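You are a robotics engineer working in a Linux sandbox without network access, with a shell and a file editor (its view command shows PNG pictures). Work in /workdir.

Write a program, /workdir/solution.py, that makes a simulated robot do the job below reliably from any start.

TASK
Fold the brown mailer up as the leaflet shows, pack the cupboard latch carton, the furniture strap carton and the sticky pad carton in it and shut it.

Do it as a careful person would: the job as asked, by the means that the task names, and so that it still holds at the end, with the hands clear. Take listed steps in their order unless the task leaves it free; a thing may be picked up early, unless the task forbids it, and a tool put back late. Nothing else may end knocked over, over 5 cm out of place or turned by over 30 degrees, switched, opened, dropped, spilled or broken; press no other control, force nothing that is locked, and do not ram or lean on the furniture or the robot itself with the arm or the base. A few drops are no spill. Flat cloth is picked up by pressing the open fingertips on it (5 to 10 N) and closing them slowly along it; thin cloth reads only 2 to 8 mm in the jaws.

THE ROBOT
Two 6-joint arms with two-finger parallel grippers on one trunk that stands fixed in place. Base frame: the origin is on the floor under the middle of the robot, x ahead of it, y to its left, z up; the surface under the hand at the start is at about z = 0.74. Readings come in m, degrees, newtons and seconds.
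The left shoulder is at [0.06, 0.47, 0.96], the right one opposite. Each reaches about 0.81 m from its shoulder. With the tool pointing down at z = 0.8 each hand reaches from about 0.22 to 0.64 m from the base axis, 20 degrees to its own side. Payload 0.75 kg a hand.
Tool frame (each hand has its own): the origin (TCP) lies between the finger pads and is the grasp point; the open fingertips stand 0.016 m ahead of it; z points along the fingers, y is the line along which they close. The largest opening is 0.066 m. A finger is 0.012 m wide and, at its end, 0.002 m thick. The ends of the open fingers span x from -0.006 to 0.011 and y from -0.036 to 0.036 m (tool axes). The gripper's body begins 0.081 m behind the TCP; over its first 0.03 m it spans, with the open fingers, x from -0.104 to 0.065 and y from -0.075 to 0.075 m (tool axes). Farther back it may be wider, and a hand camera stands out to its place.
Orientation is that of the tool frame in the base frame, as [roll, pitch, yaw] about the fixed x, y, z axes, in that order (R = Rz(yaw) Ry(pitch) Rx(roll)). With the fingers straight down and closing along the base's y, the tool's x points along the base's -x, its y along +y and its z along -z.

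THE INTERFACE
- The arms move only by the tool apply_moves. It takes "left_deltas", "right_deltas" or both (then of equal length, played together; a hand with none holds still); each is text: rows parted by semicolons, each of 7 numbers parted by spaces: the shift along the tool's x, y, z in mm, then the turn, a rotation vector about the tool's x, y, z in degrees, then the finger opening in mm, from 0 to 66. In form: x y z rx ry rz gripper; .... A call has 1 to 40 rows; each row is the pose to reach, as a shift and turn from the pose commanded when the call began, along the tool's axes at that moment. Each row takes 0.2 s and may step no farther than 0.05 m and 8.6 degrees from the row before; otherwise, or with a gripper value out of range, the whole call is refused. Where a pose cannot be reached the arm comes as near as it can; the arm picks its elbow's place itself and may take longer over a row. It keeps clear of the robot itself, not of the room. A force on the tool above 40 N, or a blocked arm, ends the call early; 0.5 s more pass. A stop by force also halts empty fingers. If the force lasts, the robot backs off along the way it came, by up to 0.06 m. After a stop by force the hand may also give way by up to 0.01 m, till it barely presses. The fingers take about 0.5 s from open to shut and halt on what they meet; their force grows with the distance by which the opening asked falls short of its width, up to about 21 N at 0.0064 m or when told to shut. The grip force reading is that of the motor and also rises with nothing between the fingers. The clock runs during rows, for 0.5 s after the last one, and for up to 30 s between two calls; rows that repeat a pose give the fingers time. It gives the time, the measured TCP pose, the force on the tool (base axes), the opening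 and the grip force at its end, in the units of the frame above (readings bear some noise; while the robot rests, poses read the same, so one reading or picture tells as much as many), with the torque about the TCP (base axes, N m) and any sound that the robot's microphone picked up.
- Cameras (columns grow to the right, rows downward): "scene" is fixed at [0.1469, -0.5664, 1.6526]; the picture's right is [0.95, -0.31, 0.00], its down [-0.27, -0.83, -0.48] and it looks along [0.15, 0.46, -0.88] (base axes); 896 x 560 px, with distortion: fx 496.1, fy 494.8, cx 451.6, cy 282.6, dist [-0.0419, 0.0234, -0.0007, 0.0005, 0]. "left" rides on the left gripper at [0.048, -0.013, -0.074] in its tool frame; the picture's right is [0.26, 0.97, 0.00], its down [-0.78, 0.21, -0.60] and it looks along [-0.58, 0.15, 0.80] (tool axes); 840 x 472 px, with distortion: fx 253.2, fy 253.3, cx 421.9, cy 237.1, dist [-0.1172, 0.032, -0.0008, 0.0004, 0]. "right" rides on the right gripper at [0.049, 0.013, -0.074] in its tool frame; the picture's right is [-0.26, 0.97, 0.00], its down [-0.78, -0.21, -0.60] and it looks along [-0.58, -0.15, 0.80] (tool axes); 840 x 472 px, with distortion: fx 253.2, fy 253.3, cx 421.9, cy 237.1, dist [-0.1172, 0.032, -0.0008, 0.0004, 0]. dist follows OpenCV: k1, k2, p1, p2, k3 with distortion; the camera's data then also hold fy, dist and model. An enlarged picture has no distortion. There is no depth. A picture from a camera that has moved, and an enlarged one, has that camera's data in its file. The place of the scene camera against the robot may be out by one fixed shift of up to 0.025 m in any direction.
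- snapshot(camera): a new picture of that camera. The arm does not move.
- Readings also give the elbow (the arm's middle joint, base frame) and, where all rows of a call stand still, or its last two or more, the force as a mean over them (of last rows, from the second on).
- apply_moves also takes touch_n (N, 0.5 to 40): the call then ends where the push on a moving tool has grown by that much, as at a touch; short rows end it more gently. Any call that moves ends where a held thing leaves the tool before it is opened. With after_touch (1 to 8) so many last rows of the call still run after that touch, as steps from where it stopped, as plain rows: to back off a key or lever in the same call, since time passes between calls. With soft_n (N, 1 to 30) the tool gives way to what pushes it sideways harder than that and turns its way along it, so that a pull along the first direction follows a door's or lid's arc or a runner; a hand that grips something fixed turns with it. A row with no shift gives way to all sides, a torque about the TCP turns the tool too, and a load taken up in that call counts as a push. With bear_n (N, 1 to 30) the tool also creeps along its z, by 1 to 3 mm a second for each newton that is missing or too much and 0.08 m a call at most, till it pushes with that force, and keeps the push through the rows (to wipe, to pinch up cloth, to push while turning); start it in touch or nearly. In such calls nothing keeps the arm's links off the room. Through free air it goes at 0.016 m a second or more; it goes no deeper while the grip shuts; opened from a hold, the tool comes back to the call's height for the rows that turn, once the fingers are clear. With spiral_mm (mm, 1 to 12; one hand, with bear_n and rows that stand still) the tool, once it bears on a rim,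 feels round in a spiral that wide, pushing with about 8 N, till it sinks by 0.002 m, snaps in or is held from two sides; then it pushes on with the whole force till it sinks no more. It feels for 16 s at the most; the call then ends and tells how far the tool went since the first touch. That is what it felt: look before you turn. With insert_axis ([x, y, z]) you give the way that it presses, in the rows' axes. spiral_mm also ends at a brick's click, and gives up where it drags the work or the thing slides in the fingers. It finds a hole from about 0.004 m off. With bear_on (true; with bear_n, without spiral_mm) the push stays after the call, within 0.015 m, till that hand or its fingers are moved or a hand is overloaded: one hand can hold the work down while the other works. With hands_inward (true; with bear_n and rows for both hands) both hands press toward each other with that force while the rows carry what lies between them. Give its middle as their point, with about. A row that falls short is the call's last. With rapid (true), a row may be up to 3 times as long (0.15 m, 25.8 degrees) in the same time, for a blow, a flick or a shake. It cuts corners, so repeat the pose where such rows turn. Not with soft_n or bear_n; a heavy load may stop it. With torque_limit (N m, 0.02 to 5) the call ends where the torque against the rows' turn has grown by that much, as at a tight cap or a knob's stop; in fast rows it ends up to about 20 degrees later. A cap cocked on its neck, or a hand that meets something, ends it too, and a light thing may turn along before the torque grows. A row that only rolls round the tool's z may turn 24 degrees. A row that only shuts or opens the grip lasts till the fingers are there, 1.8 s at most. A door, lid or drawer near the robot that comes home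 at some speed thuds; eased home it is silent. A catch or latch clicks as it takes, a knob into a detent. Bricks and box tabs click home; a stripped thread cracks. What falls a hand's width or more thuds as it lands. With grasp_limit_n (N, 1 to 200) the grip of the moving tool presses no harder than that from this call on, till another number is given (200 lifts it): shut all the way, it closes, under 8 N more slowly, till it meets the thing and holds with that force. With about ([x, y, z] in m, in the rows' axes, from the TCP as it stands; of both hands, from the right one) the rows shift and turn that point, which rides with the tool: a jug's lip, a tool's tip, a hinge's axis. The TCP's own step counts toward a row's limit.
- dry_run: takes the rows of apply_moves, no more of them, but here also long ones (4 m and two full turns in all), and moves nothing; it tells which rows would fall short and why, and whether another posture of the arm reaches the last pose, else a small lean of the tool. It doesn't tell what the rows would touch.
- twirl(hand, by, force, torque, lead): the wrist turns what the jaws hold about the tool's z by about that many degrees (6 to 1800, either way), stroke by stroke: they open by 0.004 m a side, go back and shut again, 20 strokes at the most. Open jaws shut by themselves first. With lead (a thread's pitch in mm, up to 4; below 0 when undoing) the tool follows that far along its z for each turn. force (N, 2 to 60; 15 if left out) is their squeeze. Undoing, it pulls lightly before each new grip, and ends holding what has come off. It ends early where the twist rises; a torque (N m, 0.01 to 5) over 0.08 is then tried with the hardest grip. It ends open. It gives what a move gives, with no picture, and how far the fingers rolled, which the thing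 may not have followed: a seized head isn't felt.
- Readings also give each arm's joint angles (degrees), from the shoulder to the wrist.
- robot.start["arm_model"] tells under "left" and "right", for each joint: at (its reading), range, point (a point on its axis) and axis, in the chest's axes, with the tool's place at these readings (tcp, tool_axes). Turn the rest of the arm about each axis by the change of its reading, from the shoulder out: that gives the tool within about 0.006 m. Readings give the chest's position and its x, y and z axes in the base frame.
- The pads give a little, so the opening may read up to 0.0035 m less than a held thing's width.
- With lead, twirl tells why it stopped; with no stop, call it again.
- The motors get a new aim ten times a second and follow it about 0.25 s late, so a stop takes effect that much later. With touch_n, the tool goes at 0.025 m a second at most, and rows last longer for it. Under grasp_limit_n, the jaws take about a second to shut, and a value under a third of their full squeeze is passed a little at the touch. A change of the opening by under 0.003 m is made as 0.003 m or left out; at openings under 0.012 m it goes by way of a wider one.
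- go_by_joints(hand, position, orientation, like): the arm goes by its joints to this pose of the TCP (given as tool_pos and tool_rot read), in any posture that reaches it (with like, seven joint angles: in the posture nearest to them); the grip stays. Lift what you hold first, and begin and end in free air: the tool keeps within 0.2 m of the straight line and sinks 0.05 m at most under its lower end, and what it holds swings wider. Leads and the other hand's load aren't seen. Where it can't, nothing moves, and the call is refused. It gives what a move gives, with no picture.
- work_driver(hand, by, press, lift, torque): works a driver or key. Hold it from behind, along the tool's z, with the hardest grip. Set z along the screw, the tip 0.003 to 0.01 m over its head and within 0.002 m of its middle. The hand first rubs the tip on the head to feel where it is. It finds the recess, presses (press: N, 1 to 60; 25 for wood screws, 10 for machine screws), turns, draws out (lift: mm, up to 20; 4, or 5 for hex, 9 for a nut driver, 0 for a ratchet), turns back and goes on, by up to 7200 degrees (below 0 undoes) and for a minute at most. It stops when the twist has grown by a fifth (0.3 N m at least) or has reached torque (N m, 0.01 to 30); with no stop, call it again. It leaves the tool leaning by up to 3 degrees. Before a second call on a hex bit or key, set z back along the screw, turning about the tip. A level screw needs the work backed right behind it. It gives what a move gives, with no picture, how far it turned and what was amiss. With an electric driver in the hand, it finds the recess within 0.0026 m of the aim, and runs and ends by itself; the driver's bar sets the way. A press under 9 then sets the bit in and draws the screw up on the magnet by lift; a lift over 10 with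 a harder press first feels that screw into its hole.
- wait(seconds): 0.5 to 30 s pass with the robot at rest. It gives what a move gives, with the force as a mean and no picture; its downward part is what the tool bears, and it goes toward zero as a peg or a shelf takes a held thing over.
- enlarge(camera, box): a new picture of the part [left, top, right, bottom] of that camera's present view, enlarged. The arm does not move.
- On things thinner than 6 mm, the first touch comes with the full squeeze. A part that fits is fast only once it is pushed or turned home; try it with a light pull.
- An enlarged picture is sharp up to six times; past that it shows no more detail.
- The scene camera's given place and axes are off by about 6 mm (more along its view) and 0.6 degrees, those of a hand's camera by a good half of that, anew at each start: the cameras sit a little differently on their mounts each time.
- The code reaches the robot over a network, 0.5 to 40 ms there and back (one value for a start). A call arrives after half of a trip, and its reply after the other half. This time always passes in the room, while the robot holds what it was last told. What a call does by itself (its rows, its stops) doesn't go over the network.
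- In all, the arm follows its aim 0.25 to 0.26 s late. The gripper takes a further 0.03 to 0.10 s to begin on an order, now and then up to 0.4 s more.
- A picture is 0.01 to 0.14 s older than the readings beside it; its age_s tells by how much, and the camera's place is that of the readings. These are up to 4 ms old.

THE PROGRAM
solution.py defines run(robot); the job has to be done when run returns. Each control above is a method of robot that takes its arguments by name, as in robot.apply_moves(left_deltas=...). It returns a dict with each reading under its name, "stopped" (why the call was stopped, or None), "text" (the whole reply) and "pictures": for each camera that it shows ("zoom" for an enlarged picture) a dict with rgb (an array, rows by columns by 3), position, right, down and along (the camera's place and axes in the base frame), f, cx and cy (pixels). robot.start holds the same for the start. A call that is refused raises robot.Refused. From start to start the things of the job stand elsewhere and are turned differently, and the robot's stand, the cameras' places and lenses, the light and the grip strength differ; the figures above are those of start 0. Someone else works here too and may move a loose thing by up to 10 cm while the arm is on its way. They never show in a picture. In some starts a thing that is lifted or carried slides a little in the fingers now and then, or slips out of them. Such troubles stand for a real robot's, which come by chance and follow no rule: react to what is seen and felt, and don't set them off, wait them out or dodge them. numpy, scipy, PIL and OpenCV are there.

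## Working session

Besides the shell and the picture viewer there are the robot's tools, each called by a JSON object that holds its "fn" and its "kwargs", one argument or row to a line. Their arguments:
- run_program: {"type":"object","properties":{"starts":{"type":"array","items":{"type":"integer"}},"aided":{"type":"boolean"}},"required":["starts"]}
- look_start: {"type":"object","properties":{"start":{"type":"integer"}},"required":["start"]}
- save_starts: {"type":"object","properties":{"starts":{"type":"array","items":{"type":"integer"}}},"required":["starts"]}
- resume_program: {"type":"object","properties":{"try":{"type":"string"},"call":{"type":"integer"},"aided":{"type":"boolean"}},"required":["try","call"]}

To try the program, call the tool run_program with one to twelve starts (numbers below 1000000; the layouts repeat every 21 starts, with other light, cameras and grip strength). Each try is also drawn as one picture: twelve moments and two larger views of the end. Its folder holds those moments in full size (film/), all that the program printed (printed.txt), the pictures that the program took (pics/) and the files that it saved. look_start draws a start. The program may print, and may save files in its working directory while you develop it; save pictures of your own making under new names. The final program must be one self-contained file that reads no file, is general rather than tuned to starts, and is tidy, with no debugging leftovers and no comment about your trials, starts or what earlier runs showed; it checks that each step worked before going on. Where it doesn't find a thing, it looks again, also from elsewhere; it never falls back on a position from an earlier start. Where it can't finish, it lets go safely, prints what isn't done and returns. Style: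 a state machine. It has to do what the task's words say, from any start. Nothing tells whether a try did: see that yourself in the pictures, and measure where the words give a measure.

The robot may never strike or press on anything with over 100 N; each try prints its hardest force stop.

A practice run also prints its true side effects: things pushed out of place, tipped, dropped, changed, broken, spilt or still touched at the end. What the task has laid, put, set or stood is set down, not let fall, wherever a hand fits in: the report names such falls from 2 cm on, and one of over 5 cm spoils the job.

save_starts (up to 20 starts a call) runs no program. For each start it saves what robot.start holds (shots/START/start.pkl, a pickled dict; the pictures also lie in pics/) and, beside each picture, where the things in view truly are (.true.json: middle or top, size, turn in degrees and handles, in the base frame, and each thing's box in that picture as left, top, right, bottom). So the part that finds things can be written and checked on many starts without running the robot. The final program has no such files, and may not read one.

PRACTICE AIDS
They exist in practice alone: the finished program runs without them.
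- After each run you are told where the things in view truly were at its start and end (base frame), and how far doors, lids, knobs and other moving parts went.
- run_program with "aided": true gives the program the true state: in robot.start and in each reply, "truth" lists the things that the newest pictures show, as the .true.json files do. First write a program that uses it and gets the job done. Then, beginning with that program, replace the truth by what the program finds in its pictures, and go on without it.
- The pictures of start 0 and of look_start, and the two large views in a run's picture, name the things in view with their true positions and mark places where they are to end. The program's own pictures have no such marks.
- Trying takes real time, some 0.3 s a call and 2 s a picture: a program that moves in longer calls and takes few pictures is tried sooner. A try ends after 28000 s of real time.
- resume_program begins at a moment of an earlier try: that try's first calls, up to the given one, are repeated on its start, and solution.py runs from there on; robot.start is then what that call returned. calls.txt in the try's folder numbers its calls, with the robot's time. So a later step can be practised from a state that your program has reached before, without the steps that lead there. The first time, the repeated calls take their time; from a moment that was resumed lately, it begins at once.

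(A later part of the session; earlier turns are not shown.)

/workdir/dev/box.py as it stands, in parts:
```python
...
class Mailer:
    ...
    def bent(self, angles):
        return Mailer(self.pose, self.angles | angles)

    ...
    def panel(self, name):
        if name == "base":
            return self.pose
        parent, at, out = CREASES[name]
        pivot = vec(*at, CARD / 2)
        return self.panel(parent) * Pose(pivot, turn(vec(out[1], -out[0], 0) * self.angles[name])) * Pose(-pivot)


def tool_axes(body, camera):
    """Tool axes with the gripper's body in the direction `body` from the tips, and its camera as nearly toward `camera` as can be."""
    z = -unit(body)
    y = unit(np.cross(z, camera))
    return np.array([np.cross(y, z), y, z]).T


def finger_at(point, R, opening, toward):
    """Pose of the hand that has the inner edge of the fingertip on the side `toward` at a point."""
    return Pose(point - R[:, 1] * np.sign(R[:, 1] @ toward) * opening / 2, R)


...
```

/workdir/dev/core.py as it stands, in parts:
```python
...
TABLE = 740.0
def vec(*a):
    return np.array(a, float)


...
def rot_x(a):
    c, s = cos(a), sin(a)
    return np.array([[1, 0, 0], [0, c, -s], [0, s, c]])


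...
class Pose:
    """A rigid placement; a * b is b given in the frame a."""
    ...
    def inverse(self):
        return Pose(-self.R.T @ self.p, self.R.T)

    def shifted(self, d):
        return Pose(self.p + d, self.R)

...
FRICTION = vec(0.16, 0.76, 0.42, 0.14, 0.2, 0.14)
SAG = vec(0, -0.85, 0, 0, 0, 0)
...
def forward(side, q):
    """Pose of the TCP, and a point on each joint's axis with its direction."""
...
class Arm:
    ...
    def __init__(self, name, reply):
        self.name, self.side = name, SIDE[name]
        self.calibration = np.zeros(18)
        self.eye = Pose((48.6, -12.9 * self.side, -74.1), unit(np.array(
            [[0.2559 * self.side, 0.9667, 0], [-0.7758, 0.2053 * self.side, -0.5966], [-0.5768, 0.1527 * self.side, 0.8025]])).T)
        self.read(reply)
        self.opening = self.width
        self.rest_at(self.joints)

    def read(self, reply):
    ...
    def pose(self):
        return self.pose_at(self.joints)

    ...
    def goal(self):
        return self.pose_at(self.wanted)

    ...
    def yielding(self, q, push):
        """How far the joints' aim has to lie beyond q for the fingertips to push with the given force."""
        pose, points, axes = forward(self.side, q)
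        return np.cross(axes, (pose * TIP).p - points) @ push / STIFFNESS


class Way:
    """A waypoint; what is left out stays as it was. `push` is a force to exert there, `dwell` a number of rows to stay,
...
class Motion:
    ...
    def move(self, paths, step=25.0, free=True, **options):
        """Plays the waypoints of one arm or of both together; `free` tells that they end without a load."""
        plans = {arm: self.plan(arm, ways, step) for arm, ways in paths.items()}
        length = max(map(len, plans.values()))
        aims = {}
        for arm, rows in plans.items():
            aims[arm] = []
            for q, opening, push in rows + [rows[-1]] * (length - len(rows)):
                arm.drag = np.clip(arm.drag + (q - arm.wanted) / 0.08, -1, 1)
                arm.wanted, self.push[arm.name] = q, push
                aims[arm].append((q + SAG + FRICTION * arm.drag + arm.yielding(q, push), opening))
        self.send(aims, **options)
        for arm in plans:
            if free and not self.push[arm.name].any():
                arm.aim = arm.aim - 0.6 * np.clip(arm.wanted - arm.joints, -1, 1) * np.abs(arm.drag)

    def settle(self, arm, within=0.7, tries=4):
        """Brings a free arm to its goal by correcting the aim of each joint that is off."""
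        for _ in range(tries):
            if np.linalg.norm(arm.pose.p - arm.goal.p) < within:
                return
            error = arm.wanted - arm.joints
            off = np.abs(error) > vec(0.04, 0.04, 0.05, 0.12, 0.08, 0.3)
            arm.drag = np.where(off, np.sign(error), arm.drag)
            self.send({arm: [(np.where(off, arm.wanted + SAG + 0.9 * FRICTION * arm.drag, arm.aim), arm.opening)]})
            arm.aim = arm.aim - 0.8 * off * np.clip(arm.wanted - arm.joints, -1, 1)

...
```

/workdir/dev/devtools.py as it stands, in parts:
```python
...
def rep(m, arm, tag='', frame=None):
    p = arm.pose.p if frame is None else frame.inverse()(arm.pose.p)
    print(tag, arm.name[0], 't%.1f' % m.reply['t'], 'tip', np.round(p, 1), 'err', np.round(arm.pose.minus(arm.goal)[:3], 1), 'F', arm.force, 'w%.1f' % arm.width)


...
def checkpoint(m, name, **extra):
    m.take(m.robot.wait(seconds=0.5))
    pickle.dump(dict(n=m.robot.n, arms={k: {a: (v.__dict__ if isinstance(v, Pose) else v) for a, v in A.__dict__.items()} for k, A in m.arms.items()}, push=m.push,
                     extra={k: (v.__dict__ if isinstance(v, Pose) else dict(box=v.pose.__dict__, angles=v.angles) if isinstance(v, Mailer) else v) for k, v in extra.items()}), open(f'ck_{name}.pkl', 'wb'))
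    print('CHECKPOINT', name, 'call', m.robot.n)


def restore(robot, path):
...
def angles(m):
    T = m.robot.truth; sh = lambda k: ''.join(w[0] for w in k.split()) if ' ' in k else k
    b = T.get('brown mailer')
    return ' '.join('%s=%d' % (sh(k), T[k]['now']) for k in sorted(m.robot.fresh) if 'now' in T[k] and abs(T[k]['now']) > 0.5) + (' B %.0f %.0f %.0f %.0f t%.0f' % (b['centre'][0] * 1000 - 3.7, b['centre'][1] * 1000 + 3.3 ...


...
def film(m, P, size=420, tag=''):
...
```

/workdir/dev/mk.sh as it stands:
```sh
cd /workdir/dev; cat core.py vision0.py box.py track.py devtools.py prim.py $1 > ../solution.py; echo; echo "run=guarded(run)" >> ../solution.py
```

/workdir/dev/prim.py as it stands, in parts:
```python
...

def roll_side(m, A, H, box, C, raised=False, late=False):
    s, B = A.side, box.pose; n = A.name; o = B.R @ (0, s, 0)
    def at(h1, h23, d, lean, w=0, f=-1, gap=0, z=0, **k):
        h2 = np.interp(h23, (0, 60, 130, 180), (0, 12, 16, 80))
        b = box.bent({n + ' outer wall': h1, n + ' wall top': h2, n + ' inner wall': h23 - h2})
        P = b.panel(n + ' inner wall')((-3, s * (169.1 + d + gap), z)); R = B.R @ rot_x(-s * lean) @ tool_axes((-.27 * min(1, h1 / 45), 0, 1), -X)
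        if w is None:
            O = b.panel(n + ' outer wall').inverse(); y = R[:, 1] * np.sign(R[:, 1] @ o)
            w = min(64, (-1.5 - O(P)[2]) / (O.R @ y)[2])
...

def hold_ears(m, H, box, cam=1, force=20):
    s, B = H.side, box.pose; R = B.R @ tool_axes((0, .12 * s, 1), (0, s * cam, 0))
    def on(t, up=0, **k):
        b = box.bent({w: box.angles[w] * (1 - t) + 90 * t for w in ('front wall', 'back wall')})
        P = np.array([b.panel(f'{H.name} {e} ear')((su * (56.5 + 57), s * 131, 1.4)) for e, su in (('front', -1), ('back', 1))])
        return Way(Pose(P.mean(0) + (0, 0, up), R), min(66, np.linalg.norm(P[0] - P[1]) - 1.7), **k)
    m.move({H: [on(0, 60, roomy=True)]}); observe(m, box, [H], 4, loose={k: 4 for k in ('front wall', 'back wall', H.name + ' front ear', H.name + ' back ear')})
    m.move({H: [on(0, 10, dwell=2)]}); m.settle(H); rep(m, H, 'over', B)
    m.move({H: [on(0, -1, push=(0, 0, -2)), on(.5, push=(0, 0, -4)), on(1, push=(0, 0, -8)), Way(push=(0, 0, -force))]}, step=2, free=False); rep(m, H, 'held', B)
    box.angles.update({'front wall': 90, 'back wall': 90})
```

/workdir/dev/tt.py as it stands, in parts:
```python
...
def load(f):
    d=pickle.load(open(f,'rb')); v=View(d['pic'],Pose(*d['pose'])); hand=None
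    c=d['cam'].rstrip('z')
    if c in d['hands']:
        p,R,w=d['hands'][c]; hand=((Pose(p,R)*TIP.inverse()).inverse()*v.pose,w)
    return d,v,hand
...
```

{"fn": "resume_program", "kwargs": {
  "try": "035_start2",
  "call": 329,
  "aided": true
}}

```text
start 2: the program ran to its end; ended at 436 s after 19 calls; force stops 0; side effects: mailer left front ear is still touched; mailer left back ear is still touched; mailer right inner is still touched; mailer flap is still touched; picture: runs/037_start2/film.png
truly, at the start (base frame, m): brown mailer middle [0.323, -0.035, 0.741], turned -109.0 degrees; cupboard latch carton middle [0.394, 0.347, 0.748], turned -29.0 degrees; brown mailer inside top [0.327, -0.036, 0.743], turned -109.0 degrees; furniture strap carton middle [0.433, -0.279, 0.748], turned 149.0 degrees; sticky pad carton middle [0.417, -0.375, 0.748], turned 26.0 degrees; brown mailer left front ear middle [0.275, 0.103, 0.741], turned to -0.0 degrees (shut 90.0, open 0.0); brown mailer left outer wall middle [0.364, 0.087, 0.741], turned to -0.0 degrees (shut 90.0, open 0.0); brown mailer front wall middle [0.237, -0.006, 0.741], turned to 0.0 degrees (shut 90.0, open 0.0); brown mailer left wall top middle [0.376, 0.123, 0.741], turned to 0.0 degrees (shut 90.0, open 0.0); brown mailer left inner wall middle [0.388, 0.158, 0.741], turned to 0.0 degrees (shut 90.0, open 0.0); brown mailer right inner wall middle [0.258, -0.227, 0.741], turned to 0.0 degrees (shut 90.0, open 0.0); brown mailer right wall top middle [0.27, -0.192, 0.741], turned to 0.0 degrees (shut 90.0, open 0.0); brown mailer right back ear middle [0.371, -0.172, 0.741], turned to 0.0 degrees (shut 90.0, open 0.0); brown mailer right outer wall middle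 [0.282, -0.156, 0.741], turned to -0.0 degrees (shut 90.0, open 0.0); brown mailer left back ear middle [0.445, 0.046, 0.741], turned to 0.0 degrees (shut 90.0, open 0.0); brown mailer right lid wing middle [0.459, -0.194, 0.741], turned to 0.0 degrees (shut 90.0, open 0.0)
truly, at the end (base frame, m): brown mailer middle [0.408, 0.012, 0.742], turned -93.0 degrees; cupboard latch carton middle [0.4, 0.378, 0.748], turned -12.0 degrees; brown mailer inside top [0.412, 0.012, 0.743], turned -93.0 degrees; furniture strap carton middle [0.455, -0.292, 0.748], turned 134.0 degrees; sticky pad carton middle [0.417, -0.375, 0.748], turned 26.0 degrees; brown mailer right inner wall middle [0.403, -0.065, 0.783], turned to 112.3 degrees (shut 90.0, open 0.0); brown mailer right outer wall middle [0.403, -0.081, 0.776], turned to 89.1 degrees (shut 90.0, open 0.0); brown mailer right wall top middle [0.403, -0.079, 0.813], turned to 48.1 degrees (shut 90.0, open 0.0); brown mailer right front ear middle [0.37, -0.076, 0.776], turned to 89.4 degrees (shut 90.0, open 0.0); brown mailer right back ear middle [0.437, -0.08, 0.777], turned to 89.4 degrees (shut 90.0, open 0.0); brown mailer left front ear middle [0.379, 0.101, 0.776], turned to 95.9 degrees (shut 90.0, open 0.0); brown mailer left back ear middle [0.447, 0.098, 0.777], turned to 94.5 degrees (shut 90.0, open 0.0); brown mailer left outer wall middle [0.415, 0.14, 0.742], turned to 0.1 degrees (shut 90.0, open 0.0); brown mailer left lid wing middle [0.485, 0.116, 0.864], turned to -1.5 degrees (shut 90.0, open 0.0); brown mailer left wall top middle [0.417, 0.178, 0.742], turned to -0.1 degrees (shut 90.0, open 0.0); brown mailer right lid wing middle [0.473, -0.099, 0.864], turned to 0.1 degrees (shut 90.0,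 open 0.0)
truly, parts that move: brown mailer left front ear turns from 90 (shut) to 0 (open) degrees: -0 at the start, -0 to 97.2 on the way, 95.9 at the end; brown mailer left outer wall turns from 90 (shut) to 0 (open) degrees: -0 at the start, -0 to 0.1 on the way, 0.1 at the end; brown mailer front wall turns from 90 (shut) to 0 (open) degrees: 0 at the start, 0 to 87 on the way, 85.9 at the end; brown mailer left wall top turns from 90 (shut) to 0 (open) degrees: 0 at the start, -0.1 to 0 on the way, -0.1 at the end; brown mailer left inner wall turns from 90 (shut) to 0 (open) degrees: 0 at the start, 0 to 0 on the way, 0 at the end; brown mailer right inner wall turns from 90 (shut) to 0 (open) degrees: 0 at the start, 0 to 133.4 on the way, 112.3 at the end; brown mailer right wall top turns from 90 (shut) to 0 (open) degrees: 0 at the start, 0 to 60.5 on the way, 48.1 at the end; brown mailer right back ear turns from 90 (shut) to 0 (open) degrees: 0 at the start, 0 to 90.6 on the way, 89.4 at the end
h150 r t417.5 tip [  1.1 -81.   38.2] err [4.1 0.4 1.1] F [-2.2 -4.5  2.7] w28.8
  [1 h150] fw=87 lbe=93 lfe=95 llw=-1 rbe=89 rfe=90 riw=133 row=89 rwt=14 B 405 15 0 -1 t0
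TEXT stopped in row 1 (right hand): the held thing left the tool; the commanded pose is now the measured one
h165 r t419.9 tip [  1.5 -83.7  35.2] err [4.5 1.6 5.1] F [ 1.1 -0.3  1.4] w20.8
holder l t419.9 tip [ 0.3 87.5 58.8] err [ 0.1 -2.6  0.5] F [-4.   0.7 18.9] w28.5
  [2 h165] lbe=95 lfe=96 llw=-1 rbe=89 rfe=90 riw=131 row=90 rwt=27 B 405 16 0 -1 t0
squeezed r t421.9 tip [  1.6 -87.8  33.2] err [ 4.7  2.  11.2] F [-4.4 -5.6  6.1] w11.8
  [3 squeezed] lbe=95 lfe=96 llw=-1 rbe=90 rfe=90 riw=126 row=90 rwt=46 B 405 16 0 -1 t0
CHECKPOINT squeezed call 338
pressed r t425.6 tip [ -0.8 -90.   32.1] err [ 2.2 -0.1 -0.5] F [6.4 6.1 1.9] w8.1
  [4 pressed] lbe=94 lfe=95 llw=-1 rbe=89 rfe=89 riw=120 row=90 rwt=59 B 404 15 0 -2 t0
pressed r t428.0 tip [ -0.9 -90.1  32. ] err [ 2.1 -0.2 -0.2] F [ 4.9  2.9 10.1] w8.1
  [5 pressed] lbe=94 lfe=95 llw=-1 rbe=89 rfe=89 riw=120 row=90 rwt=59 B 404 15 0 -2 t0
pressed r t430.2 tip [ -0.9 -90.1  31.8] err [ 2.1 -0.2 -0.1] F [ 5.7  3.9 17.6] w8.1
  [6 pressed] lbe=94 lfe=95 llw=-1 rbe=89 rfe=89 riw=119 row=90 rwt=60 B 404 15 0 -2 t0
pressed r t432.2 tip [ -0.9 -90.1  31.7] err [ 2.1 -0.2 -0.1] F [ 3.6  1.4 18. ] w8.1
  [7 pressed] lbe=94 lfe=95 llw=-1 rbe=89 rfe=89 riw=119 row=90 rwt=60 B 404 15 0 -2 t0
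opened r t435.6 tip [ -0.5 -87.5  33.7] err [0.4 2.6 1.9] F [-1.3  0.3 -2. ] w30.4
  [8 opened] lbe=94 lfe=95 llw=-1 rbe=89 rfe=89 riw=112 row=89 rwt=48 B 404 15 1 -2 t0
```

```bash
cd /workdir/dev; cat > e9.py <<'EOF'
def run(robot):
    m,ex=restore(robot,'/workdir/runs/037_start2/ck_squeezed.pkl'); L,R=m.arms['left'],m.arms['right']
    box=ex['box']; C=vec(400,-20,780); A=R; B=box.pose
    for f,w in ((15,0),(28,0),(33,3),(33,4.5),(33,6),(28,7.5)):
        m.move({A: [Way(Pose(A.pose.p * Z + A.goal.p * (1 - Z), A.goal.R), push=(0, 0, -f)), Way(dwell=3)]}, free=False, grasp_limit_n=21-w*2)
        rep(m, A, 'pressed g%.1f'%m.reply['right_gripper_force'], B); film(m, C, 300, 'pressed')
        if A.pose.p[2]<TABLE+12: break
    m.move({A: [Way(A.pose, push=(0, 0, 0)), Way(opening=30, dwell=3)]}, free=False)
    rep(m, A, 'opened', B); film(m, C, 500, 'opened')
EOF
sh mk.sh e9.py
```

```text
(no output)
```

{"fn": "resume_program", "kwargs": {
  "try": "037_start2",
  "call": 338,
  "aided": true
}}

```text
start 2: the program ran to its end; ended at 436 s after 13 calls; force stops 0; side effects: mailer is still touched; mailer left front ear is still touched; mailer left back ear is still touched; mailer right inner is still touched; mailer left dust is still touched; picture: runs/038_start2/film.png
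truly, at the start (base frame, m): brown mailer middle [0.323, -0.035, 0.741], turned -109.0 degrees; cupboard latch carton middle [0.394, 0.347, 0.748], turned -29.0 degrees; brown mailer inside top [0.327, -0.036, 0.743], turned -109.0 degrees; furniture strap carton middle [0.433, -0.279, 0.748], turned 149.0 degrees; sticky pad carton middle [0.417, -0.375, 0.748], turned 26.0 degrees; brown mailer left front ear middle [0.275, 0.103, 0.741], turned to -0.0 degrees (shut 90.0, open 0.0); brown mailer left outer wall middle [0.364, 0.087, 0.741], turned to -0.0 degrees (shut 90.0, open 0.0); brown mailer front wall middle [0.237, -0.006, 0.741], turned to 0.0 degrees (shut 90.0, open 0.0); brown mailer left wall top middle [0.376, 0.123, 0.741], turned to 0.0 degrees (shut 90.0, open 0.0); brown mailer left inner wall middle [0.388, 0.158, 0.741], turned to 0.0 degrees (shut 90.0, open 0.0); brown mailer right inner wall middle [0.258, -0.227, 0.741], turned to 0.0 degrees (shut 90.0, open 0.0); brown mailer right wall top middle [0.27, -0.192, 0.741], turned to 0.0 degrees (shut 90.0, open 0.0); brown mailer right back ear middle [0.371, -0.172, 0.741], turned to 0.0 degrees (shut 90.0, open 0.0); brown mailer right outer wall middle [0.282, -0.156, 0.741], turned to -0.0 degrees (shut 90.0, open 0.0); brown mailer left back ear middle [0.445, 0.046, 0.741], turned to 0.0 degrees (shut 90.0, open 0.0); brown mailer right lid wing middle [0.459, -0.194, 0.741], turned to 0.0 degrees (shut 90.0, open 0.0)
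truly, at the end (base frame, m): brown mailer middle [0.407, 0.01, 0.741], turned -94.0 degrees; cupboard latch carton middle [0.4, 0.378, 0.748], turned -12.0 degrees; brown mailer inside top [0.411, 0.01, 0.743], turned -94.0 degrees; furniture strap carton middle [0.455, -0.292, 0.748], turned 134.0 degrees; sticky pad carton middle [0.417, -0.375, 0.748], turned 26.0 degrees; brown mailer right outer wall middle [0.4, -0.083, 0.776], turned to 89.9 degrees (shut 90.0, open 0.0); brown mailer right inner wall middle [0.401, -0.072, 0.781], turned to 117.4 degrees (shut 90.0, open 0.0); brown mailer right front ear middle [0.368, -0.078, 0.776], turned to 89.5 degrees (shut 90.0, open 0.0); brown mailer right back ear middle [0.434, -0.082, 0.776], turned to 89.6 degrees (shut 90.0, open 0.0); brown mailer left front ear middle [0.38, 0.1, 0.776], turned to 94.3 degrees (shut 90.0, open 0.0); brown mailer left back ear middle [0.446, 0.097, 0.776], turned to 92.3 degrees (shut 90.0, open 0.0); brown mailer right wall top middle [0.401, -0.08, 0.813], turned to 53.8 degrees (shut 90.0, open 0.0); brown mailer left outer wall middle [0.415, 0.138, 0.742], turned to 0.1 degrees (shut 90.0, open 0.0); brown mailer left lid wing middle [0.485, 0.113, 0.864], turned to -2.0 degrees (shut 90.0, open 0.0); brown mailer left wall top middle [0.417, 0.176, 0.742], turned to -0.1 degrees (shut 90.0, open 0.0); brown mailer front wall middle [0.349, 0.014, 0.776], turned to 88.0 degrees (shut 90.0, open 0.0)
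truly, parts that move: brown mailer left front ear turns from 90 (shut) to 0 (open) degrees: -0 at the start, -0 to 97.2 on the way, 94.3 at the end; brown mailer left outer wall turns from 90 (shut) to 0 (open) degrees: -0 at the start, -0 to 0.1 on the way, 0.1 at the end; brown mailer front wall turns from 90 (shut) to 0 (open) degrees: 0 at the start, 0 to 88 on the way, 88 at the end; brown mailer left wall top turns from 90 (shut) to 0 (open) degrees: 0 at the start, -0.1 to 0 on the way, -0.1 at the end; brown mailer left inner wall turns from 90 (shut) to 0 (open) degrees: 0 at the start, 0 to 0 on the way, 0 at the end; brown mailer right inner wall turns from 90 (shut) to 0 (open) degrees: 0 at the start, 0 to 133.4 on the way, 117.4 at the end; brown mailer right wall top turns from 90 (shut) to 0 (open) degrees: 0 at the start, 0 to 63.1 on the way, 53.8 at the end; brown mailer right back ear turns from 90 (shut) to 0 (open) degrees: 0 at the start, 0 to 90.6 on the way, 89.6 at the end
pressed g21.0 r t425.2 tip [ -0.  -89.8  32.4] err [ 3.   0.1 -0.2] F [7.3 7.4 2.3] w8.1
  [1 pressed] lbe=94 lfe=96 llw=-1 rbe=89 rfe=89 riw=120 row=90 rwt=59 B 404 15 0 -2 t0
pressed g21.2 r t427.7 tip [ -0.6 -90.   32.2] err [ 2.4 -0.1 -0.2] F [ 5.7  3.8 13.4] w8.1
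  [2 pressed] lbe=94 lfe=95 llw=-1 rbe=89 rfe=89 riw=119 row=90 rwt=59 B 404 15 0 -2 t0
pressed g13.5 r t429.4 tip [ -2.7 -90.   28.4] err [ 0.3 -0.  -3.8] F [ 7.4  7.5 15.9] w8.7
  [3 pressed] fw=86 lbe=94 lfe=95 llw=-1 rbe=89 rfe=89 riw=118 row=90 rwt=60 B 404 15 0 -2 t0
pressed g12.1 r t431.0 tip [ -9.9 -91.5  12.3] err [ -6.9  -1.3 -16.1] F [ 7.4  9.5 12.2] w8.7
  [4 pressed] fw=87 lbe=93 lfe=95 llw=-1 rbe=89 rfe=89 riw=116 row=90 rwt=63 B 403 14 0 -2 t0
pressed g8.7 r t432.6 tip [-14.  -92.1   2. ] err [-11.1  -1.7 -10.3] F [-0.1  1.1 30.5] w9.0
  [5 pressed] fw=87 lbe=92 lfe=94 llw=-2 rbe=89 rfe=89 riw=117 row=90 rwt=61 B 403 13 0 -3 t0
opened r t436.4 tip [-14.1 -93.2   3. ] err [-0.2 -1.1  1. ] F [1.2 1.7 3. ] w30.1
  [6 opened] fw=88 lbe=92 lfe=94 llw=-2 rbe=89 rfe=89 riw=117 row=89 rwt=53 B 403 13 0 -3 t0
```

```bash
cd /workdir/dev; cat > fitk.py <<'EOF'
import sys,pickle,glob
exec(open('/workdir/dev/core.py').read()); np.set_printoptions(precision=3, suppress=True, linewidth=170)
rows=[]
for f in sorted(glob.glob('/workdir/runs/0[0-3]*/servo.pkl')):
    if f.split('/')[3][:3] in('036','037','038'): continue
    for s in pickle.load(open(f,'rb')):
        if s['stopped']: break
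        if 'T' not in s: continue
        pose,points,axes=forward(s['side'],s['q'])
        tau=np.cross(axes,pose.p-points)@s['F']/1000+axes@s['T']
        rows.append(np.r_[s['side'],s['aim']-s['q'],tau,s['q']])
A=np.array(rows); print(len(A))
for side in(1,-1):
  B=A[A[:,0]==side]
  for j in range(6):
    X_=np.c_[B[:,7+j],np.ones(len(B))]; y=B[:,1+j]
    w=np.ones(len(B))
    for it in range(10):
        c=np.linalg.lstsq(X_*w[:,None],y*w,rcond=None)[0]; r=y-X_@c; w=1/np.sqrt(1+(r/.05)**2)
    print(side,j,'k',round(-1/c[0],2),'off',round(c[1],3),'res',np.percentile(abs(r),[50,90]),'sd',y.std().round(2))
EOF
python3 fitk.py
```

```text
515
1 0 k 3.35 off -0.015 res [0.184 0.687] sd 0.6
1 1 k 4.13 off -0.522 res [0.478 1.043] sd 0.99
1 2 k 4.71 off -0.036 res [0.181 0.482] sd 0.48
1 3 k 1.18 off -0.007 res [0.214 0.683] sd 0.52
1 4 k 7.18 off -0.033 res [0.205 0.567] sd 0.35
1 5 k 0.53 off -0.022 res [0.267 0.683] sd 0.46
-1 0 k 1.65 off 0.026 res [0.188 0.532] sd 0.66
-1 1 k 4.84 off -0.505 res [0.298 0.978] sd 1.43
-1 2 k 5.12 off 0.084 res [0.231 0.572] sd 0.76
-1 3 k 1.32 off -0.018 res [0.249 0.689] sd 0.51
-1 4 k 4.01 off 0.06 res [0.237 0.576] sd 0.44
-1 5 k 0.18 off -0.084 res [0.331 0.875] sd 0.6
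```

```bash
cd /workdir/dev; python3 - <<'EOF'
s=open('core.py').read()
s=s.replace("        self.calibration = np.zeros(18)\n","        self.calibration, self.bias = np.zeros(18), np.zeros(6)\n")
s=s.replace("aims[arm].append((q + SAG + FRICTION * arm.drag + arm.yielding(q, push), opening))","aims[arm].append((q + SAG + arm.bias + FRICTION * arm.drag + arm.yielding(q, push), opening))")
s=s.replace("arm.aim = arm.aim - 0.6 * np.clip(arm.wanted - arm.joints, -1, 1) * np.abs(arm.drag)","arm.bias = arm.bias + 0.6 * np.clip(arm.wanted - arm.joints, -1, 1) * np.abs(arm.drag)")
s=s.replace("arm.wanted + SAG + 0.9 * FRICTION * arm.drag","arm.wanted + SAG + arm.bias + 0.9 * FRICTION * arm.drag")
s=s.replace("arm.aim = arm.aim - 0.8 * off * np.clip(arm.wanted - arm.joints, -1, 1)","arm.bias = arm.bias + 0.8 * off * np.clip(arm.wanted - arm.joints, -1, 1)")
open('core.py','w').write(s)
s=open('prim.py').read()
a=s.index("def roll_side"); b=s.index("def hold_ears")
s=s[:a]+'''def roll_side(m, A, H, box, C, raised=False):
    s, B = A.side, box.pose; n = A.name; o = B.R @ (0, s, 0)
    def at(h1, h2, h3, d, lean, w=0, f=-1, gap=0, z=0, up=0, **k):
        b = box.bent({n + ' outer wall': h1, n + ' wall top': h2, n + ' inner wall': h3})
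        P = b.panel(n + ' inner wall')((-3, s * (169.1 + d + gap), z)) + up * Z; R = B.R @ rot_x(-s * lean) @ tool_axes((-.27 * min(1, h1 / 45), 0, 1), -X)
        if w is None:
            O = b.panel(n + ' outer wall').inverse(); y = R[:, 1] * np.sign(R[:, 1] @ o)
            w = min(64, (-1.5 - O(P)[2]) / (O.R @ y)[2])
        return Way(finger_at(P, R, w, f * o), w, **k)
    def go(tag, *ways, step=10):
        m.move({A: [at(*x) if isinstance(x, tuple) else x for x in ways]}, step=step, free=False); rep(m, A, tag, B); film(m, C, 400, tag)
    E = 65.7
    a0 = box.angles[n + ' inner wall'] + box.angles[n + ' wall top']
    def under(a, off=0):
        w = at(0, a / 8, a * 7 / 8, E, 45, f=0); w.pose = w.pose.shifted(B.R @ (0, s * (-7 + 1.2 + off), -19)); w.pose.p[2] = max(w.pose.p[2], TABLE + 5); return w
    m.move({A: [Way(under(a0, 30).pose.shifted((0, 0, 40)), 0), under(a0, 15), under(a0)] + [under(a) for a in np.linspace(a0, 65, 4)[1:]]}, step=12, free=False)
    go('h45', (0, 13, 58, 44, 45), (8, 14, 60, 36, 45), (25, 14, 55, 22, 42), (45, 14, 50, 12, 38))
    go('h90', (70, 14, 48, 9, 33), (88, 14, 48, 9, 30))
    go('top50', (90, 35, 48, 13, 28, 12), (90, 55, 48, 17, 25, 27))
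    go('top85', (90, 70, 48, 20, 24, None), (90, 85, 48, 23, 22, None), step=5)
    go('top110', (90, 100, 48, 26, 18, None), (90, 112, 48, 29, 15, None), step=5)
    checkpoint(m, 'top' + n, box=box)
    go('down', (90, 95, 55, 32, 12, None), (90, 85, 65, 42, 5, None), step=5)
    go('in', at(90, 75, 90, 42, 2, None, up=2), step=4)
    go('squeezed', Way(Pose(B((-3, 90 * s, 33)), at(90, 0, 0, 0, 0).pose.R), 0), Way(dwell=4), step=3)
    checkpoint(m, 'squeezed', box=box)
    go('pull', Way(push=(0, 0, -15)), Way(dwell=3))
    go('opened', Way(A.pose, push=(0, 0, 0)), Way(opening=30, dwell=3))


'''+s[b:]
open('prim.py','w').write(s)
EOF
cat > e9.py <<'EOF'
def run(robot):
    m,ex=restore(robot,'/workdir/runs/035_start2/ck_held.pkl'); L,R=m.arms['left'],m.arms['right']
    box=ex['box']; C=vec(400,-20,780)
    roll_side(m,R,L,box,C,True)
EOF
sh mk.sh e9.py; python3 fake.py
```

```text
  ! roll_side 1049 move r fing/riw=-0
  ! go 1044 move r dummy/rlw=-0 dummy/lid=-1 dummy/tf=-1
  ! go 1044 move r dummy/rlw=-0 dummy/lid=-1 dummy/tf=-1
  ! go 1044 move r dummy/rlw=-0 dummy/lid=-1 dummy/tf=-1 fing/rfe=-1 fing/rbe=0
  ! go 1044 move r fing/rfe=-1 fing/rbe=0 dummy/rlw=-0 dummy/lid=-1 dummy/tf=-1
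  ! go 1044 move r fing/rfe=-1 fing/rbe=0 dummy/rlw=-0 dummy/lid=-1 dummy/tf=-1
ok
```

{"fn": "resume_program", "kwargs": {
  "try": "035_start2",
  "call": 323,
  "aided": true
}}

```text
start 2: the program ran to its end; ended at 429 s after 24 calls; force stops 0; side effects: mailer left front ear is still touched; mailer left back ear is still touched; mailer flap is still touched; picture: runs/039_start2/film.png
truly, at the start (base frame, m): brown mailer middle [0.323, -0.035, 0.741], turned -109.0 degrees; cupboard latch carton middle [0.394, 0.347, 0.748], turned -29.0 degrees; brown mailer inside top [0.327, -0.036, 0.743], turned -109.0 degrees; furniture strap carton middle [0.433, -0.279, 0.748], turned 149.0 degrees; sticky pad carton middle [0.417, -0.375, 0.748], turned 26.0 degrees; brown mailer left front ear middle [0.275, 0.103, 0.741], turned to -0.0 degrees (shut 90.0, open 0.0); brown mailer left outer wall middle [0.364, 0.087, 0.741], turned to -0.0 degrees (shut 90.0, open 0.0); brown mailer front wall middle [0.237, -0.006, 0.741], turned to 0.0 degrees (shut 90.0, open 0.0); brown mailer left wall top middle [0.376, 0.123, 0.741], turned to 0.0 degrees (shut 90.0, open 0.0); brown mailer left inner wall middle [0.388, 0.158, 0.741], turned to 0.0 degrees (shut 90.0, open 0.0); brown mailer right inner wall middle [0.258, -0.227, 0.741], turned to 0.0 degrees (shut 90.0, open 0.0); brown mailer right wall top middle [0.27, -0.192, 0.741], turned to 0.0 degrees (shut 90.0, open 0.0); brown mailer right back ear middle [0.371, -0.172, 0.741], turned to 0.0 degrees (shut 90.0, open 0.0); brown mailer right outer wall middle [0.282, -0.156, 0.741], turned to -0.0 degrees (shut 90.0, open 0.0); brown mailer left back ear middle [0.445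, 0.046, 0.741], turned to 0.0 degrees (shut 90.0, open 0.0); brown mailer right lid wing middle [0.459, -0.194, 0.741], turned to 0.0 degrees (shut 90.0, open 0.0)
truly, at the end (base frame, m): brown mailer middle [0.409, 0.012, 0.741], turned -92.0 degrees; cupboard latch carton middle [0.4, 0.378, 0.748], turned -12.0 degrees; brown mailer inside top [0.413, 0.012, 0.743], turned -92.0 degrees; furniture strap carton middle [0.455, -0.292, 0.748], turned 134.0 degrees; sticky pad carton middle [0.417, -0.375, 0.748], turned 26.0 degrees; brown mailer right front ear middle [0.374, -0.077, 0.774], turned to 89.5 degrees (shut 90.0, open 0.0); brown mailer right back ear middle [0.44, -0.079, 0.777], turned to 90.6 degrees (shut 90.0, open 0.0); brown mailer left front ear middle [0.382, 0.1, 0.774], turned to 97.0 degrees (shut 90.0, open 0.0); brown mailer left back ear middle [0.447, 0.099, 0.777], turned to 93.9 degrees (shut 90.0, open 0.0); brown mailer right outer wall middle [0.404, -0.116, 0.742], turned to 0.4 degrees (shut 90.0, open 0.0); brown mailer left outer wall middle [0.414, 0.14, 0.742], turned to 0.1 degrees (shut 90.0, open 0.0); brown mailer right wall top middle [0.402, -0.154, 0.742], turned to 3.0 degrees (shut 90.0, open 0.0); brown mailer left lid wing middle [0.486, 0.116, 0.864], turned to -1.3 degrees (shut 90.0, open 0.0); brown mailer right inner wall middle [0.401, -0.179, 0.768], turned to 46.0 degrees (shut 90.0, open 0.0); brown mailer left wall top middle [0.416, 0.178, 0.742], turned to -0.1 degrees (shut 90.0, open 0.0); brown mailer front wall middle [0.353, 0.014, 0.776], turned to 90.8 degrees (shut 90.0, open 0.0)
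truly, parts that move: brown mailer left front ear turns from 90 (shut) to 0 (open) degrees: -0 at the start, -0 to 97 on the way, 97 at the end; brown mailer left outer wall turns from 90 (shut) to 0 (open) degrees: -0 at the start, -0 to 0.1 on the way, 0.1 at the end; brown mailer front wall turns from 90 (shut) to 0 (open) degrees: 0 at the start, 0 to 90.8 on the way, 90.8 at the end; brown mailer left wall top turns from 90 (shut) to 0 (open) degrees: 0 at the start, -0.1 to 0 on the way, -0.1 at the end; brown mailer left inner wall turns from 90 (shut) to 0 (open) degrees: 0 at the start, 0 to 0 on the way, 0 at the end; brown mailer right inner wall turns from 90 (shut) to 0 (open) degrees: 0 at the start, 0 to 88.6 on the way, 46 at the end; brown mailer right wall top turns from 90 (shut) to 0 (open) degrees: 0 at the start, 0 to 16.6 on the way, 3 at the end; brown mailer right back ear turns from 90 (shut) to 0 (open) degrees: 0 at the start, 0 to 90.6 on the way, 90.6 at the end
h45 r t411.2 tip [   0.3 -144.2   67.2] err [ 3.2 -1.3 -0.6] F [ 1.8 -0.8 -3.9] w0.0
  [1 h45] lbe=93 lfe=94 llw=-1 rbe=90 rfe=90 riw=88 row=15 rwt=16 B 405 15 1 -1 t0
h90 r t413.2 tip [ -2.8 -86.6  81.5] err [ 0.2  0.7 -1.1] F [-3.2 -3.   0.7] w0.0
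  [2 h90] bw=83 fw=86 lbe=93 lfe=94 llw=-1 rbe=90 rfe=90 B 405 15 0 -1 t0
top50 r t414.4 tip [ -1.3 -82.4  64.2] err [ 1.8  0.7 -1.9] F [-3.2 -4.   0.4] w27.0
  [3 top50] fw=86 lbe=93 lfe=95 llw=-1 rbe=90 rfe=90 rwt=3 B 405 15 0 -1 t0
top85 r t415.8 tip [ -1.1 -82.3  48.9] err [ 1.9  0.2 -1.8] F [-4.1 -4.2  1.3] w30.1
  [4 top85] fw=86 lbe=93 lfe=95 llw=-1 rbe=90 rfe=90 rwt=3 B 405 15 0 -1 t0
top110 r t417.6 tip [ -0.9 -86.1  37.2] err [ 2.1 -0.1 -1. ] F [-2.1 -3.3  1.3] w20.1
  [5 top110] lbe=93 lfe=95 llw=-1 rbe=90 rfe=90 riw=46 rwt=3 B 405 15 0 -1 t0
CHECKPOINT topright call 336
down r t420.4 tip [ -0.9 -80.1  31.9] err [ 2.1  0.2 -1.9] F [-3.7 -5.3  1.4] w32.5
  [6 down] bw=83 fw=87 lbe=93 lfe=95 llw=-1 rbe=90 rfe=90 rwt=3 B 405 15 0 -1 t0
in r t421.3 tip [ -0.4 -85.4  32. ] err [ 2.6 -0.  -1.4] F [-3.3 -5.   0.6] w22.0
  [7 in] bw=83 fw=87 lbe=93 lfe=95 llw=-1 rbe=90 rfe=90 rwt=3 B 405 15 0 -1 t0
squeezed r t423.3 tip [  0.2 -89.4  32.1] err [ 3.2  0.4 -0.9] F [-3.8 -5.3  0.9] w1.9
  [8 squeezed] lbe=93 lfe=95 llw=-1 rbe=90 rfe=90 riw=46 rwt=3 B 405 15 0 -1 t0
CHECKPOINT squeezed call 343
pull r t426.7 tip [  2.4 -92.2  28.4] err [ 5.3 -2.4 -4.6] F [ 2.7  0.7 14.8] w1.9
  [9 pull] lbe=93 lfe=96 llw=-1 rbe=90 rfe=88 riw=46 rwt=3 B 405 15 0 -1 t0
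opened r t429.3 tip [  3.1 -91.5  26.2] err [ 0.7  0.7 -2.1] F [-2.9 -3.   1.3] w30.1
  [10 opened] fw=90 lbe=93 lfe=97 llw=-1 rbe=90 rfe=89 riw=46 rwt=3 B 405 15 0 -1 t0
```

```bash
cd /workdir/dev; python3 - <<'EOF'
s=open('prim.py').read()
a=s.index("    go('h45'"); b=s.index("    go('top50'")
s=s[:a]+'''    go('low', (0, 12, 52, 42, 47), (0, 12, 52, 15, 48))
    go('h45', (15, 12, 45, 14, 48), (30, 12, 42, 13, 45), (45, 12, 42, 13, 42))
    go('h90', (60, 12, 42, 13, 38), (75, 12, 42, 13, 34), (90, 14, 42, 13, 30))
'''+s[b:]
s=s.replace("(90, 35, 48, 13, 28, 12), (90, 55, 48, 17, 25, 27)","(90, 35, 46, 15, 28, 12), (90, 55, 48, 18, 25, 27)").replace("(90, 70, 48, 20, 24, None), (90, 85, 48, 23, 22, None)","(90, 70, 48, 21, 24, None), (90, 85, 48, 24, 22, None)")
open('prim.py','w').write(s)
EOF
sh mk.sh e9.py; python3 fake.py | grep -v lid
```

```text
  ! roll_side 1049 move r fing/riw=-0
  ! go 1044 move r fing/riw=-1
  ! go 1044 move r fing/riw=-1
ok
```

{"fn": "resume_program", "kwargs": {
  "try": "035_start2",
  "call": 323,
  "aided": true
}}

```text
start 2: the program ran to its end; ended at 422 s after 16 calls; force stops 1, the hardest at 40 N; side effects: mailer left front ear is still touched; mailer left back ear is still touched; mailer right inner is still touched; mailer left dust is still touched; picture: runs/040_start2/film.png
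truly, at the start (base frame, m): brown mailer middle [0.323, -0.035, 0.741], turned -109.0 degrees; cupboard latch carton middle [0.394, 0.347, 0.748], turned -29.0 degrees; brown mailer inside top [0.327, -0.036, 0.743], turned -109.0 degrees; furniture strap carton middle [0.433, -0.279, 0.748], turned 149.0 degrees; sticky pad carton middle [0.417, -0.375, 0.748], turned 26.0 degrees; brown mailer left front ear middle [0.275, 0.103, 0.741], turned to -0.0 degrees (shut 90.0, open 0.0); brown mailer left outer wall middle [0.364, 0.087, 0.741], turned to -0.0 degrees (shut 90.0, open 0.0); brown mailer front wall middle [0.237, -0.006, 0.741], turned to 0.0 degrees (shut 90.0, open 0.0); brown mailer left wall top middle [0.376, 0.123, 0.741], turned to 0.0 degrees (shut 90.0, open 0.0); brown mailer left inner wall middle [0.388, 0.158, 0.741], turned to 0.0 degrees (shut 90.0, open 0.0); brown mailer right inner wall middle [0.258, -0.227, 0.741], turned to 0.0 degrees (shut 90.0, open 0.0); brown mailer right wall top middle [0.27, -0.192, 0.741], turned to 0.0 degrees (shut 90.0, open 0.0); brown mailer right back ear middle [0.371, -0.172, 0.741], turned to 0.0 degrees (shut 90.0, open 0.0); brown mailer right outer wall middle [0.282, -0.156, 0.741], turned to -0.0 degrees (shut 90.0, open 0.0); brown mailer left back ear middle [0.445, 0.046, 0.741], turned to 0.0 degrees (shut 90.0, open 0.0); brown mailer right lid wing middle [0.459, -0.194, 0.741], turned to 0.0 degrees (shut 90.0, open 0.0)
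truly, at the end (base frame, m): brown mailer middle [0.41, 0.013, 0.741], turned -92.0 degrees; cupboard latch carton middle [0.4, 0.378, 0.748], turned -12.0 degrees; brown mailer inside top [0.414, 0.013, 0.743], turned -92.0 degrees; furniture strap carton middle [0.455, -0.292, 0.748], turned 134.0 degrees; sticky pad carton middle [0.417, -0.375, 0.748], turned 26.0 degrees; brown mailer right wall top middle [0.407, -0.075, 0.81], turned to 91.2 degrees (shut 90.0, open 0.0); brown mailer right inner wall middle [0.408, -0.05, 0.785], turned to 46.9 degrees (shut 90.0, open 0.0); brown mailer left front ear middle [0.38, 0.101, 0.776], turned to 97.9 degrees (shut 90.0, open 0.0); brown mailer left back ear middle [0.448, 0.099, 0.777], turned to 96.4 degrees (shut 90.0, open 0.0); brown mailer right outer wall middle [0.407, -0.079, 0.776], turned to 90.6 degrees (shut 90.0, open 0.0); brown mailer right front ear middle [0.374, -0.073, 0.776], turned to 95.2 degrees (shut 90.0, open 0.0); brown mailer right back ear middle [0.442, -0.076, 0.777], turned to 94.4 degrees (shut 90.0, open 0.0); brown mailer left outer wall middle [0.415, 0.141, 0.742], turned to 0.1 degrees (shut 90.0, open 0.0); brown mailer left lid wing middle [0.485, 0.118, 0.864], turned to -1.7 degrees (shut 90.0, open 0.0); brown mailer right lid wing middle [0.477, -0.097, 0.864], turned to 0.1 degrees (shut 90.0, open 0.0); brown mailer front wall middle [0.352, 0.016, 0.776], turned to 86.3 degrees (shut 90.0, open 0.0)
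truly, parts that move: brown mailer left front ear turns from 90 (shut) to 0 (open) degrees: -0 at the start, -0 to 97.9 on the way, 97.9 at the end; brown mailer left outer wall turns from 90 (shut) to 0 (open) degrees: -0 at the start, -0 to 0.1 on the way, 0.1 at the end; brown mailer front wall turns from 90 (shut) to 0 (open) degrees: 0 at the start, 0 to 86.9 on the way, 86.3 at the end; brown mailer left wall top turns from 90 (shut) to 0 (open) degrees: 0 at the start, -0.1 to 0 on the way, -0.1 at the end; brown mailer left inner wall turns from 90 (shut) to 0 (open) degrees: 0 at the start, 0 to 0 on the way, 0 at the end; brown mailer right inner wall turns from 90 (shut) to 0 (open) degrees: 0 at the start, 0 to 51.5 on the way, 46.9 at the end; brown mailer right wall top turns from 90 (shut) to 0 (open) degrees: 0 at the start, 0 to 92 on the way, 91.2 at the end; brown mailer right back ear turns from 90 (shut) to 0 (open) degrees: 0 at the start, 0 to 94.8 on the way, 94.4 at the end
low r t410.2 tip [   0.2 -176.7   14.5] err [ 3.2  0.  -1.2] F [-2.2 -2.1  1.1] w0.0
  [1 low] fw=86 lbe=92 lfe=94 llw=-1 rbe=90 rfe=90 riw=47 row=6 rwt=9 B 405 15 0 -1 t0
h45 r t412.6 tip [  -0.8 -146.9   67.5] err [ 2.1 -1.8 -1.4] F [ 0.6 -1.7 -0.2] w0.0
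  [2 h45] lbe=93 lfe=94 llw=-1 rbe=90 rfe=90 riw=37 row=47 rwt=8 B 405 15 1 -1 t0
h90 r t415.0 tip [  2.1 -84.4  84.1] err [ 5.  -2.8 -1.2] F [-4.4 -6.6  2.1] w0.0
  [3 h90] lbe=93 lfe=95 llw=-1 rbe=90 rfe=90 riw=44 row=90 rwt=13 B 405 15 0 -1 t0
top50 r t416.2 tip [  3.  -73.5  76.8] err [ 6.3  8.5 11. ] F [-3.5 -2.7 10. ] w26.0
  [4 top50] lbe=93 lfe=95 llw=-1 rbe=90 rfe=91 riw=42 row=87 rwt=83 B 405 15 0 -1 t0
top85 r t417.5 tip [  2.5 -67.6  75.7] err [ 6.  14.4 25.8] F [-9.8 -8.9 24.8] w30.1
  [5 top85] lbe=93 lfe=95 llw=-1 rbe=94 rfe=94 riw=34 row=90 rwt=90 B 405 15 0 -1 t0
top110 r t419.4 tip [  2.8 -70.9  71.6] err [ 6.4 14.9 33.4] F [-14.5 -15.1  32.7] w20.8
  [6 top110] lbe=93 lfe=94 llw=-1 rbe=94 rfe=96 riw=40 row=90 rwt=91 B 405 15 0 -1 t0
CHECKPOINT topright call 338
TEXT stops so far: 1, the hardest at 40 N
TEXT stopped in row 3 (right hand): the force on the tool passed its limit at 40 N (the readings are from after the
FAILED Trouble a move ended early: stopped in row 3 (right hand): the force on the tool passed its limit at 40 N (the readings are from after the stop); the commanded pose is now the measured one [('run', 1078), ('roll_side', 1057), ('go', 1044), ('move', 306), ('send', 875), ('send', 290)] roll_side(m,R,L,box,C,True)
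```

```bash
cd /workdir/dev; python3 - <<'EOF'
s=open('prim.py').read()
s=s.replace("(90, 14, 42, 13, 30))","(90, 14, 42, 13, 20), (90, 14, 42, 13, 20, 18), (90, 14, 42, 13, 20, 36), Way(dwell=1))")
s=s.replace("(90, 35, 46, 15, 28, 12), (90, 55, 48, 18, 25, 27)","(90, 35, 46, 15, 22, 36), (90, 55, 48, 18, 24, 34)")
open('prim.py','w').write(s)
EOF
sh mk.sh e9.py; python3 fake.py | grep -v lid
```

```text
  ! roll_side 1049 move r fing/riw=-0
  ! go 1044 move r fing/riw=-1
  ! go 1044 move r fing/riw=-1
ok
```

{"fn": "resume_program", "kwargs": {
  "try": "035_start2",
  "call": 323,
  "aided": true
}}

```text
start 2: the program ran to its end; ended at 433 s after 27 calls; force stops 0; side effects: mailer left front ear is still touched; mailer left back ear is still touched; mailer right inner is still touched; mailer left dust is still touched; picture: runs/041_start2/film.png
truly, at the start (base frame, m): brown mailer middle [0.323, -0.035, 0.741], turned -109.0 degrees; cupboard latch carton middle [0.394, 0.347, 0.748], turned -29.0 degrees; brown mailer inside top [0.327, -0.036, 0.743], turned -109.0 degrees; furniture strap carton middle [0.433, -0.279, 0.748], turned 149.0 degrees; sticky pad carton middle [0.417, -0.375, 0.748], turned 26.0 degrees; brown mailer left front ear middle [0.275, 0.103, 0.741], turned to -0.0 degrees (shut 90.0, open 0.0); brown mailer left outer wall middle [0.364, 0.087, 0.741], turned to -0.0 degrees (shut 90.0, open 0.0); brown mailer front wall middle [0.237, -0.006, 0.741], turned to 0.0 degrees (shut 90.0, open 0.0); brown mailer left wall top middle [0.376, 0.123, 0.741], turned to 0.0 degrees (shut 90.0, open 0.0); brown mailer left inner wall middle [0.388, 0.158, 0.741], turned to 0.0 degrees (shut 90.0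, open 0.0); brown mailer right inner wall middle [0.258, -0.227, 0.741], turned to 0.0 degrees (shut 90.0, open 0.0); brown mailer right wall top middle [0.27, -0.192, 0.741], turned to 0.0 degrees (shut 90.0, open 0.0); brown mailer right back ear middle [0.371, -0.172, 0.741], turned to 0.0 degrees (shut 90.0, open 0.0); brown mailer right outer wall middle [0.282, -0.156, 0.741], turned to -0.0 degrees (shut 90.0, open 0.0); brown mailer left back ear middle [0.445, 0.046, 0.741], turned to 0.0 degrees (shut 90.0, open 0.0); brown mailer right lid wing middle [0.459, -0.194, 0.741], turned to 0.0 degrees (shut 90.0, open 0.0)
truly, at the end (base frame, m): brown mailer middle [0.409, 0.013, 0.742], turned -93.0 degrees; cupboard latch carton middle [0.4, 0.378, 0.748], turned -12.0 degrees; brown mailer inside top [0.413, 0.013, 0.743], turned -93.0 degrees; furniture strap carton middle [0.455, -0.292, 0.748], turned 134.0 degrees; sticky pad carton middle [0.417, -0.375, 0.748], turned 26.0 degrees; brown mailer right wall top middle [0.405, -0.079, 0.813], turned to 42.5 degrees (shut 90.0, open 0.0); brown mailer right inner wall middle [0.405, -0.063, 0.785], turned to 113.7 degrees (shut 90.0, open 0.0); brown mailer right outer wall middle [0.404, -0.081, 0.776], turned to 88.8 degrees (shut 90.0, open 0.0); brown mailer right front ear middle [0.372, -0.075, 0.776], turned to 89.4 degrees (shut 90.0, open 0.0); brown mailer right back ear middle [0.439, -0.079, 0.777], turned to 89.3 degrees (shut 90.0, open 0.0); brown mailer left front ear middle [0.381, 0.103, 0.775], turned to 94.5 degrees (shut 90.0, open 0.0); brown mailer left back ear middle [0.447, 0.1, 0.777], turned to 92.9 degrees (shut 90.0, open 0.0); brown mailer left outer wall middle [0.415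, 0.141, 0.742], turned to 0.3 degrees (shut 90.0, open 0.0); brown mailer left lid wing middle [0.485, 0.117, 0.864], turned to -2.6 degrees (shut 90.0, open 0.0); brown mailer right lid wing middle [0.474, -0.098, 0.865], turned to 0.1 degrees (shut 90.0, open 0.0); brown mailer left wall top middle [0.417, 0.179, 0.742], turned to -0.1 degrees (shut 90.0, open 0.0)
truly, parts that move: brown mailer left front ear turns from 90 (shut) to 0 (open) degrees: -0 at the start, -0 to 97.4 on the way, 94.5 at the end; brown mailer left outer wall turns from 90 (shut) to 0 (open) degrees: -0 at the start, -0 to 0.3 on the way, 0.3 at the end; brown mailer front wall turns from 90 (shut) to 0 (open) degrees: 0 at the start, 0 to 87.7 on the way, 87.7 at the end; brown mailer left wall top turns from 90 (shut) to 0 (open) degrees: 0 at the start, -0.1 to 0 on the way, -0.1 at the end; brown mailer left inner wall turns from 90 (shut) to 0 (open) degrees: 0 at the start, 0 to 0 on the way, 0 at the end; brown mailer right inner wall turns from 90 (shut) to 0 (open) degrees: 0 at the start, 0 to 135.3 on the way, 113.7 at the end; brown mailer right wall top turns from 90 (shut) to 0 (open) degrees: 0 at the start, 0 to 59.1 on the way, 42.5 at the end; brown mailer right back ear turns from 90 (shut) to 0 (open) degrees: 0 at the start, 0 to 90.6 on the way, 89.3 at the end
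low r t410.2 tip [   0.2 -176.7   14.5] err [ 3.2  0.  -1.2] F [-2.2 -2.1  1.1] w0.0
  [1 low] fw=86 lbe=92 lfe=94 llw=-1 rbe=90 rfe=90 riw=47 row=6 rwt=9 B 405 15 0 -1 t0
h45 r t412.6 tip [  -0.8 -146.9   67.5] err [ 2.1 -1.8 -1.4] F [ 0.6 -1.7 -0.2] w0.0
  [2 h45] lbe=93 lfe=94 llw=-1 rbe=90 rfe=90 riw=37 row=47 rwt=8 B 405 15 1 -1 t0
h90 r t415.8 tip [  1.5 -96.2  81.8] err [4.6 2.3 2.6] F [4.3 4.5 1.5] w36.3
  [3 h90] lbe=93 lfe=95 llw=-1 rbe=90 rfe=90 riw=54 row=85 rwt=13 B 405 15 0 -1 t0
top50 r t417.0 tip [  1.5 -84.8  66.6] err [4.5 0.6 2. ] F [ 0.6 -0.9  5.8] w33.2
  [4 top50] lbe=93 lfe=95 llw=-1 rbe=90 rfe=90 riw=84 row=90 rwt=17 B 405 15 0 -1 t0
top85 r t419.1 tip [  2.  -83.   51.8] err [ 5.  -1.   1.9] F [-3.1 -4.6  3.2] w29.1
  [5 top85] lbe=93 lfe=95 llw=-1 rbe=90 rfe=90 riw=119 row=88 rwt=13 B 405 15 0 -1 t0
TEXT stopped in row 4 (right hand): the held thing left the tool; the commanded pose is now the measured one
top110 r t422.3 tip [  1.8 -84.7  41.7] err [4.9 1.2 3.4] F [3.4 0.9 0.9] w21.7
  [6 top110] lbe=93 lfe=95 llw=-2 rbe=89 rfe=90 riw=134 row=90 rwt=19 B 405 15 0 -1 t0
CHECKPOINT topright call 339
down r t424.5 tip [ -0.2 -79.4  41. ] err [2.8 0.9 7.2] F [-3.6 -5.   2.8] w30.7
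  [7 down] fw=87 lbe=93 lfe=94 llw=-2 rbe=90 rfe=90 riw=127 row=90 rwt=16 B 405 15 0 -1 t0
in r t425.5 tip [  0.4 -83.   40.1] err [3.5 2.4 6.7] F [-1.  -2.4 -0.4] w20.8
  [8 in] lbe=94 lfe=95 llw=-2 rbe=89 rfe=90 riw=135 row=90 rwt=21 B 405 16 1 -1 t0
squeezed r t427.4 tip [ -0.9 -86.1  39.7] err [2.2 3.8 6.7] F [-1.  -3.   1.8] w13.6
  [9 squeezed] lbe=93 lfe=95 llw=-2 rbe=90 rfe=90 riw=128 row=90 rwt=39 B 405 16 1 -2 t0
CHECKPOINT squeezed call 346
pull r t430.9 tip [ -0.5 -88.9  37.7] err [2.5 1.  4.7] F [-0.4 -2.4 16.8] w8.1
  [10 pull] lbe=93 lfe=94 llw=-2 rbe=89 rfe=89 riw=120 row=90 rwt=59 B 405 16 0 -2 t0
opened r t433.4 tip [  0.3 -87.3  42. ] err [0.8 1.6 4.3] F [ 0.4  1.3 -3. ] w30.4
  [11 opened] lbe=92 lfe=94 llw=-2 rbe=89 rfe=89 riw=113 row=88 rwt=42 B 405 16 1 -2 t0
```

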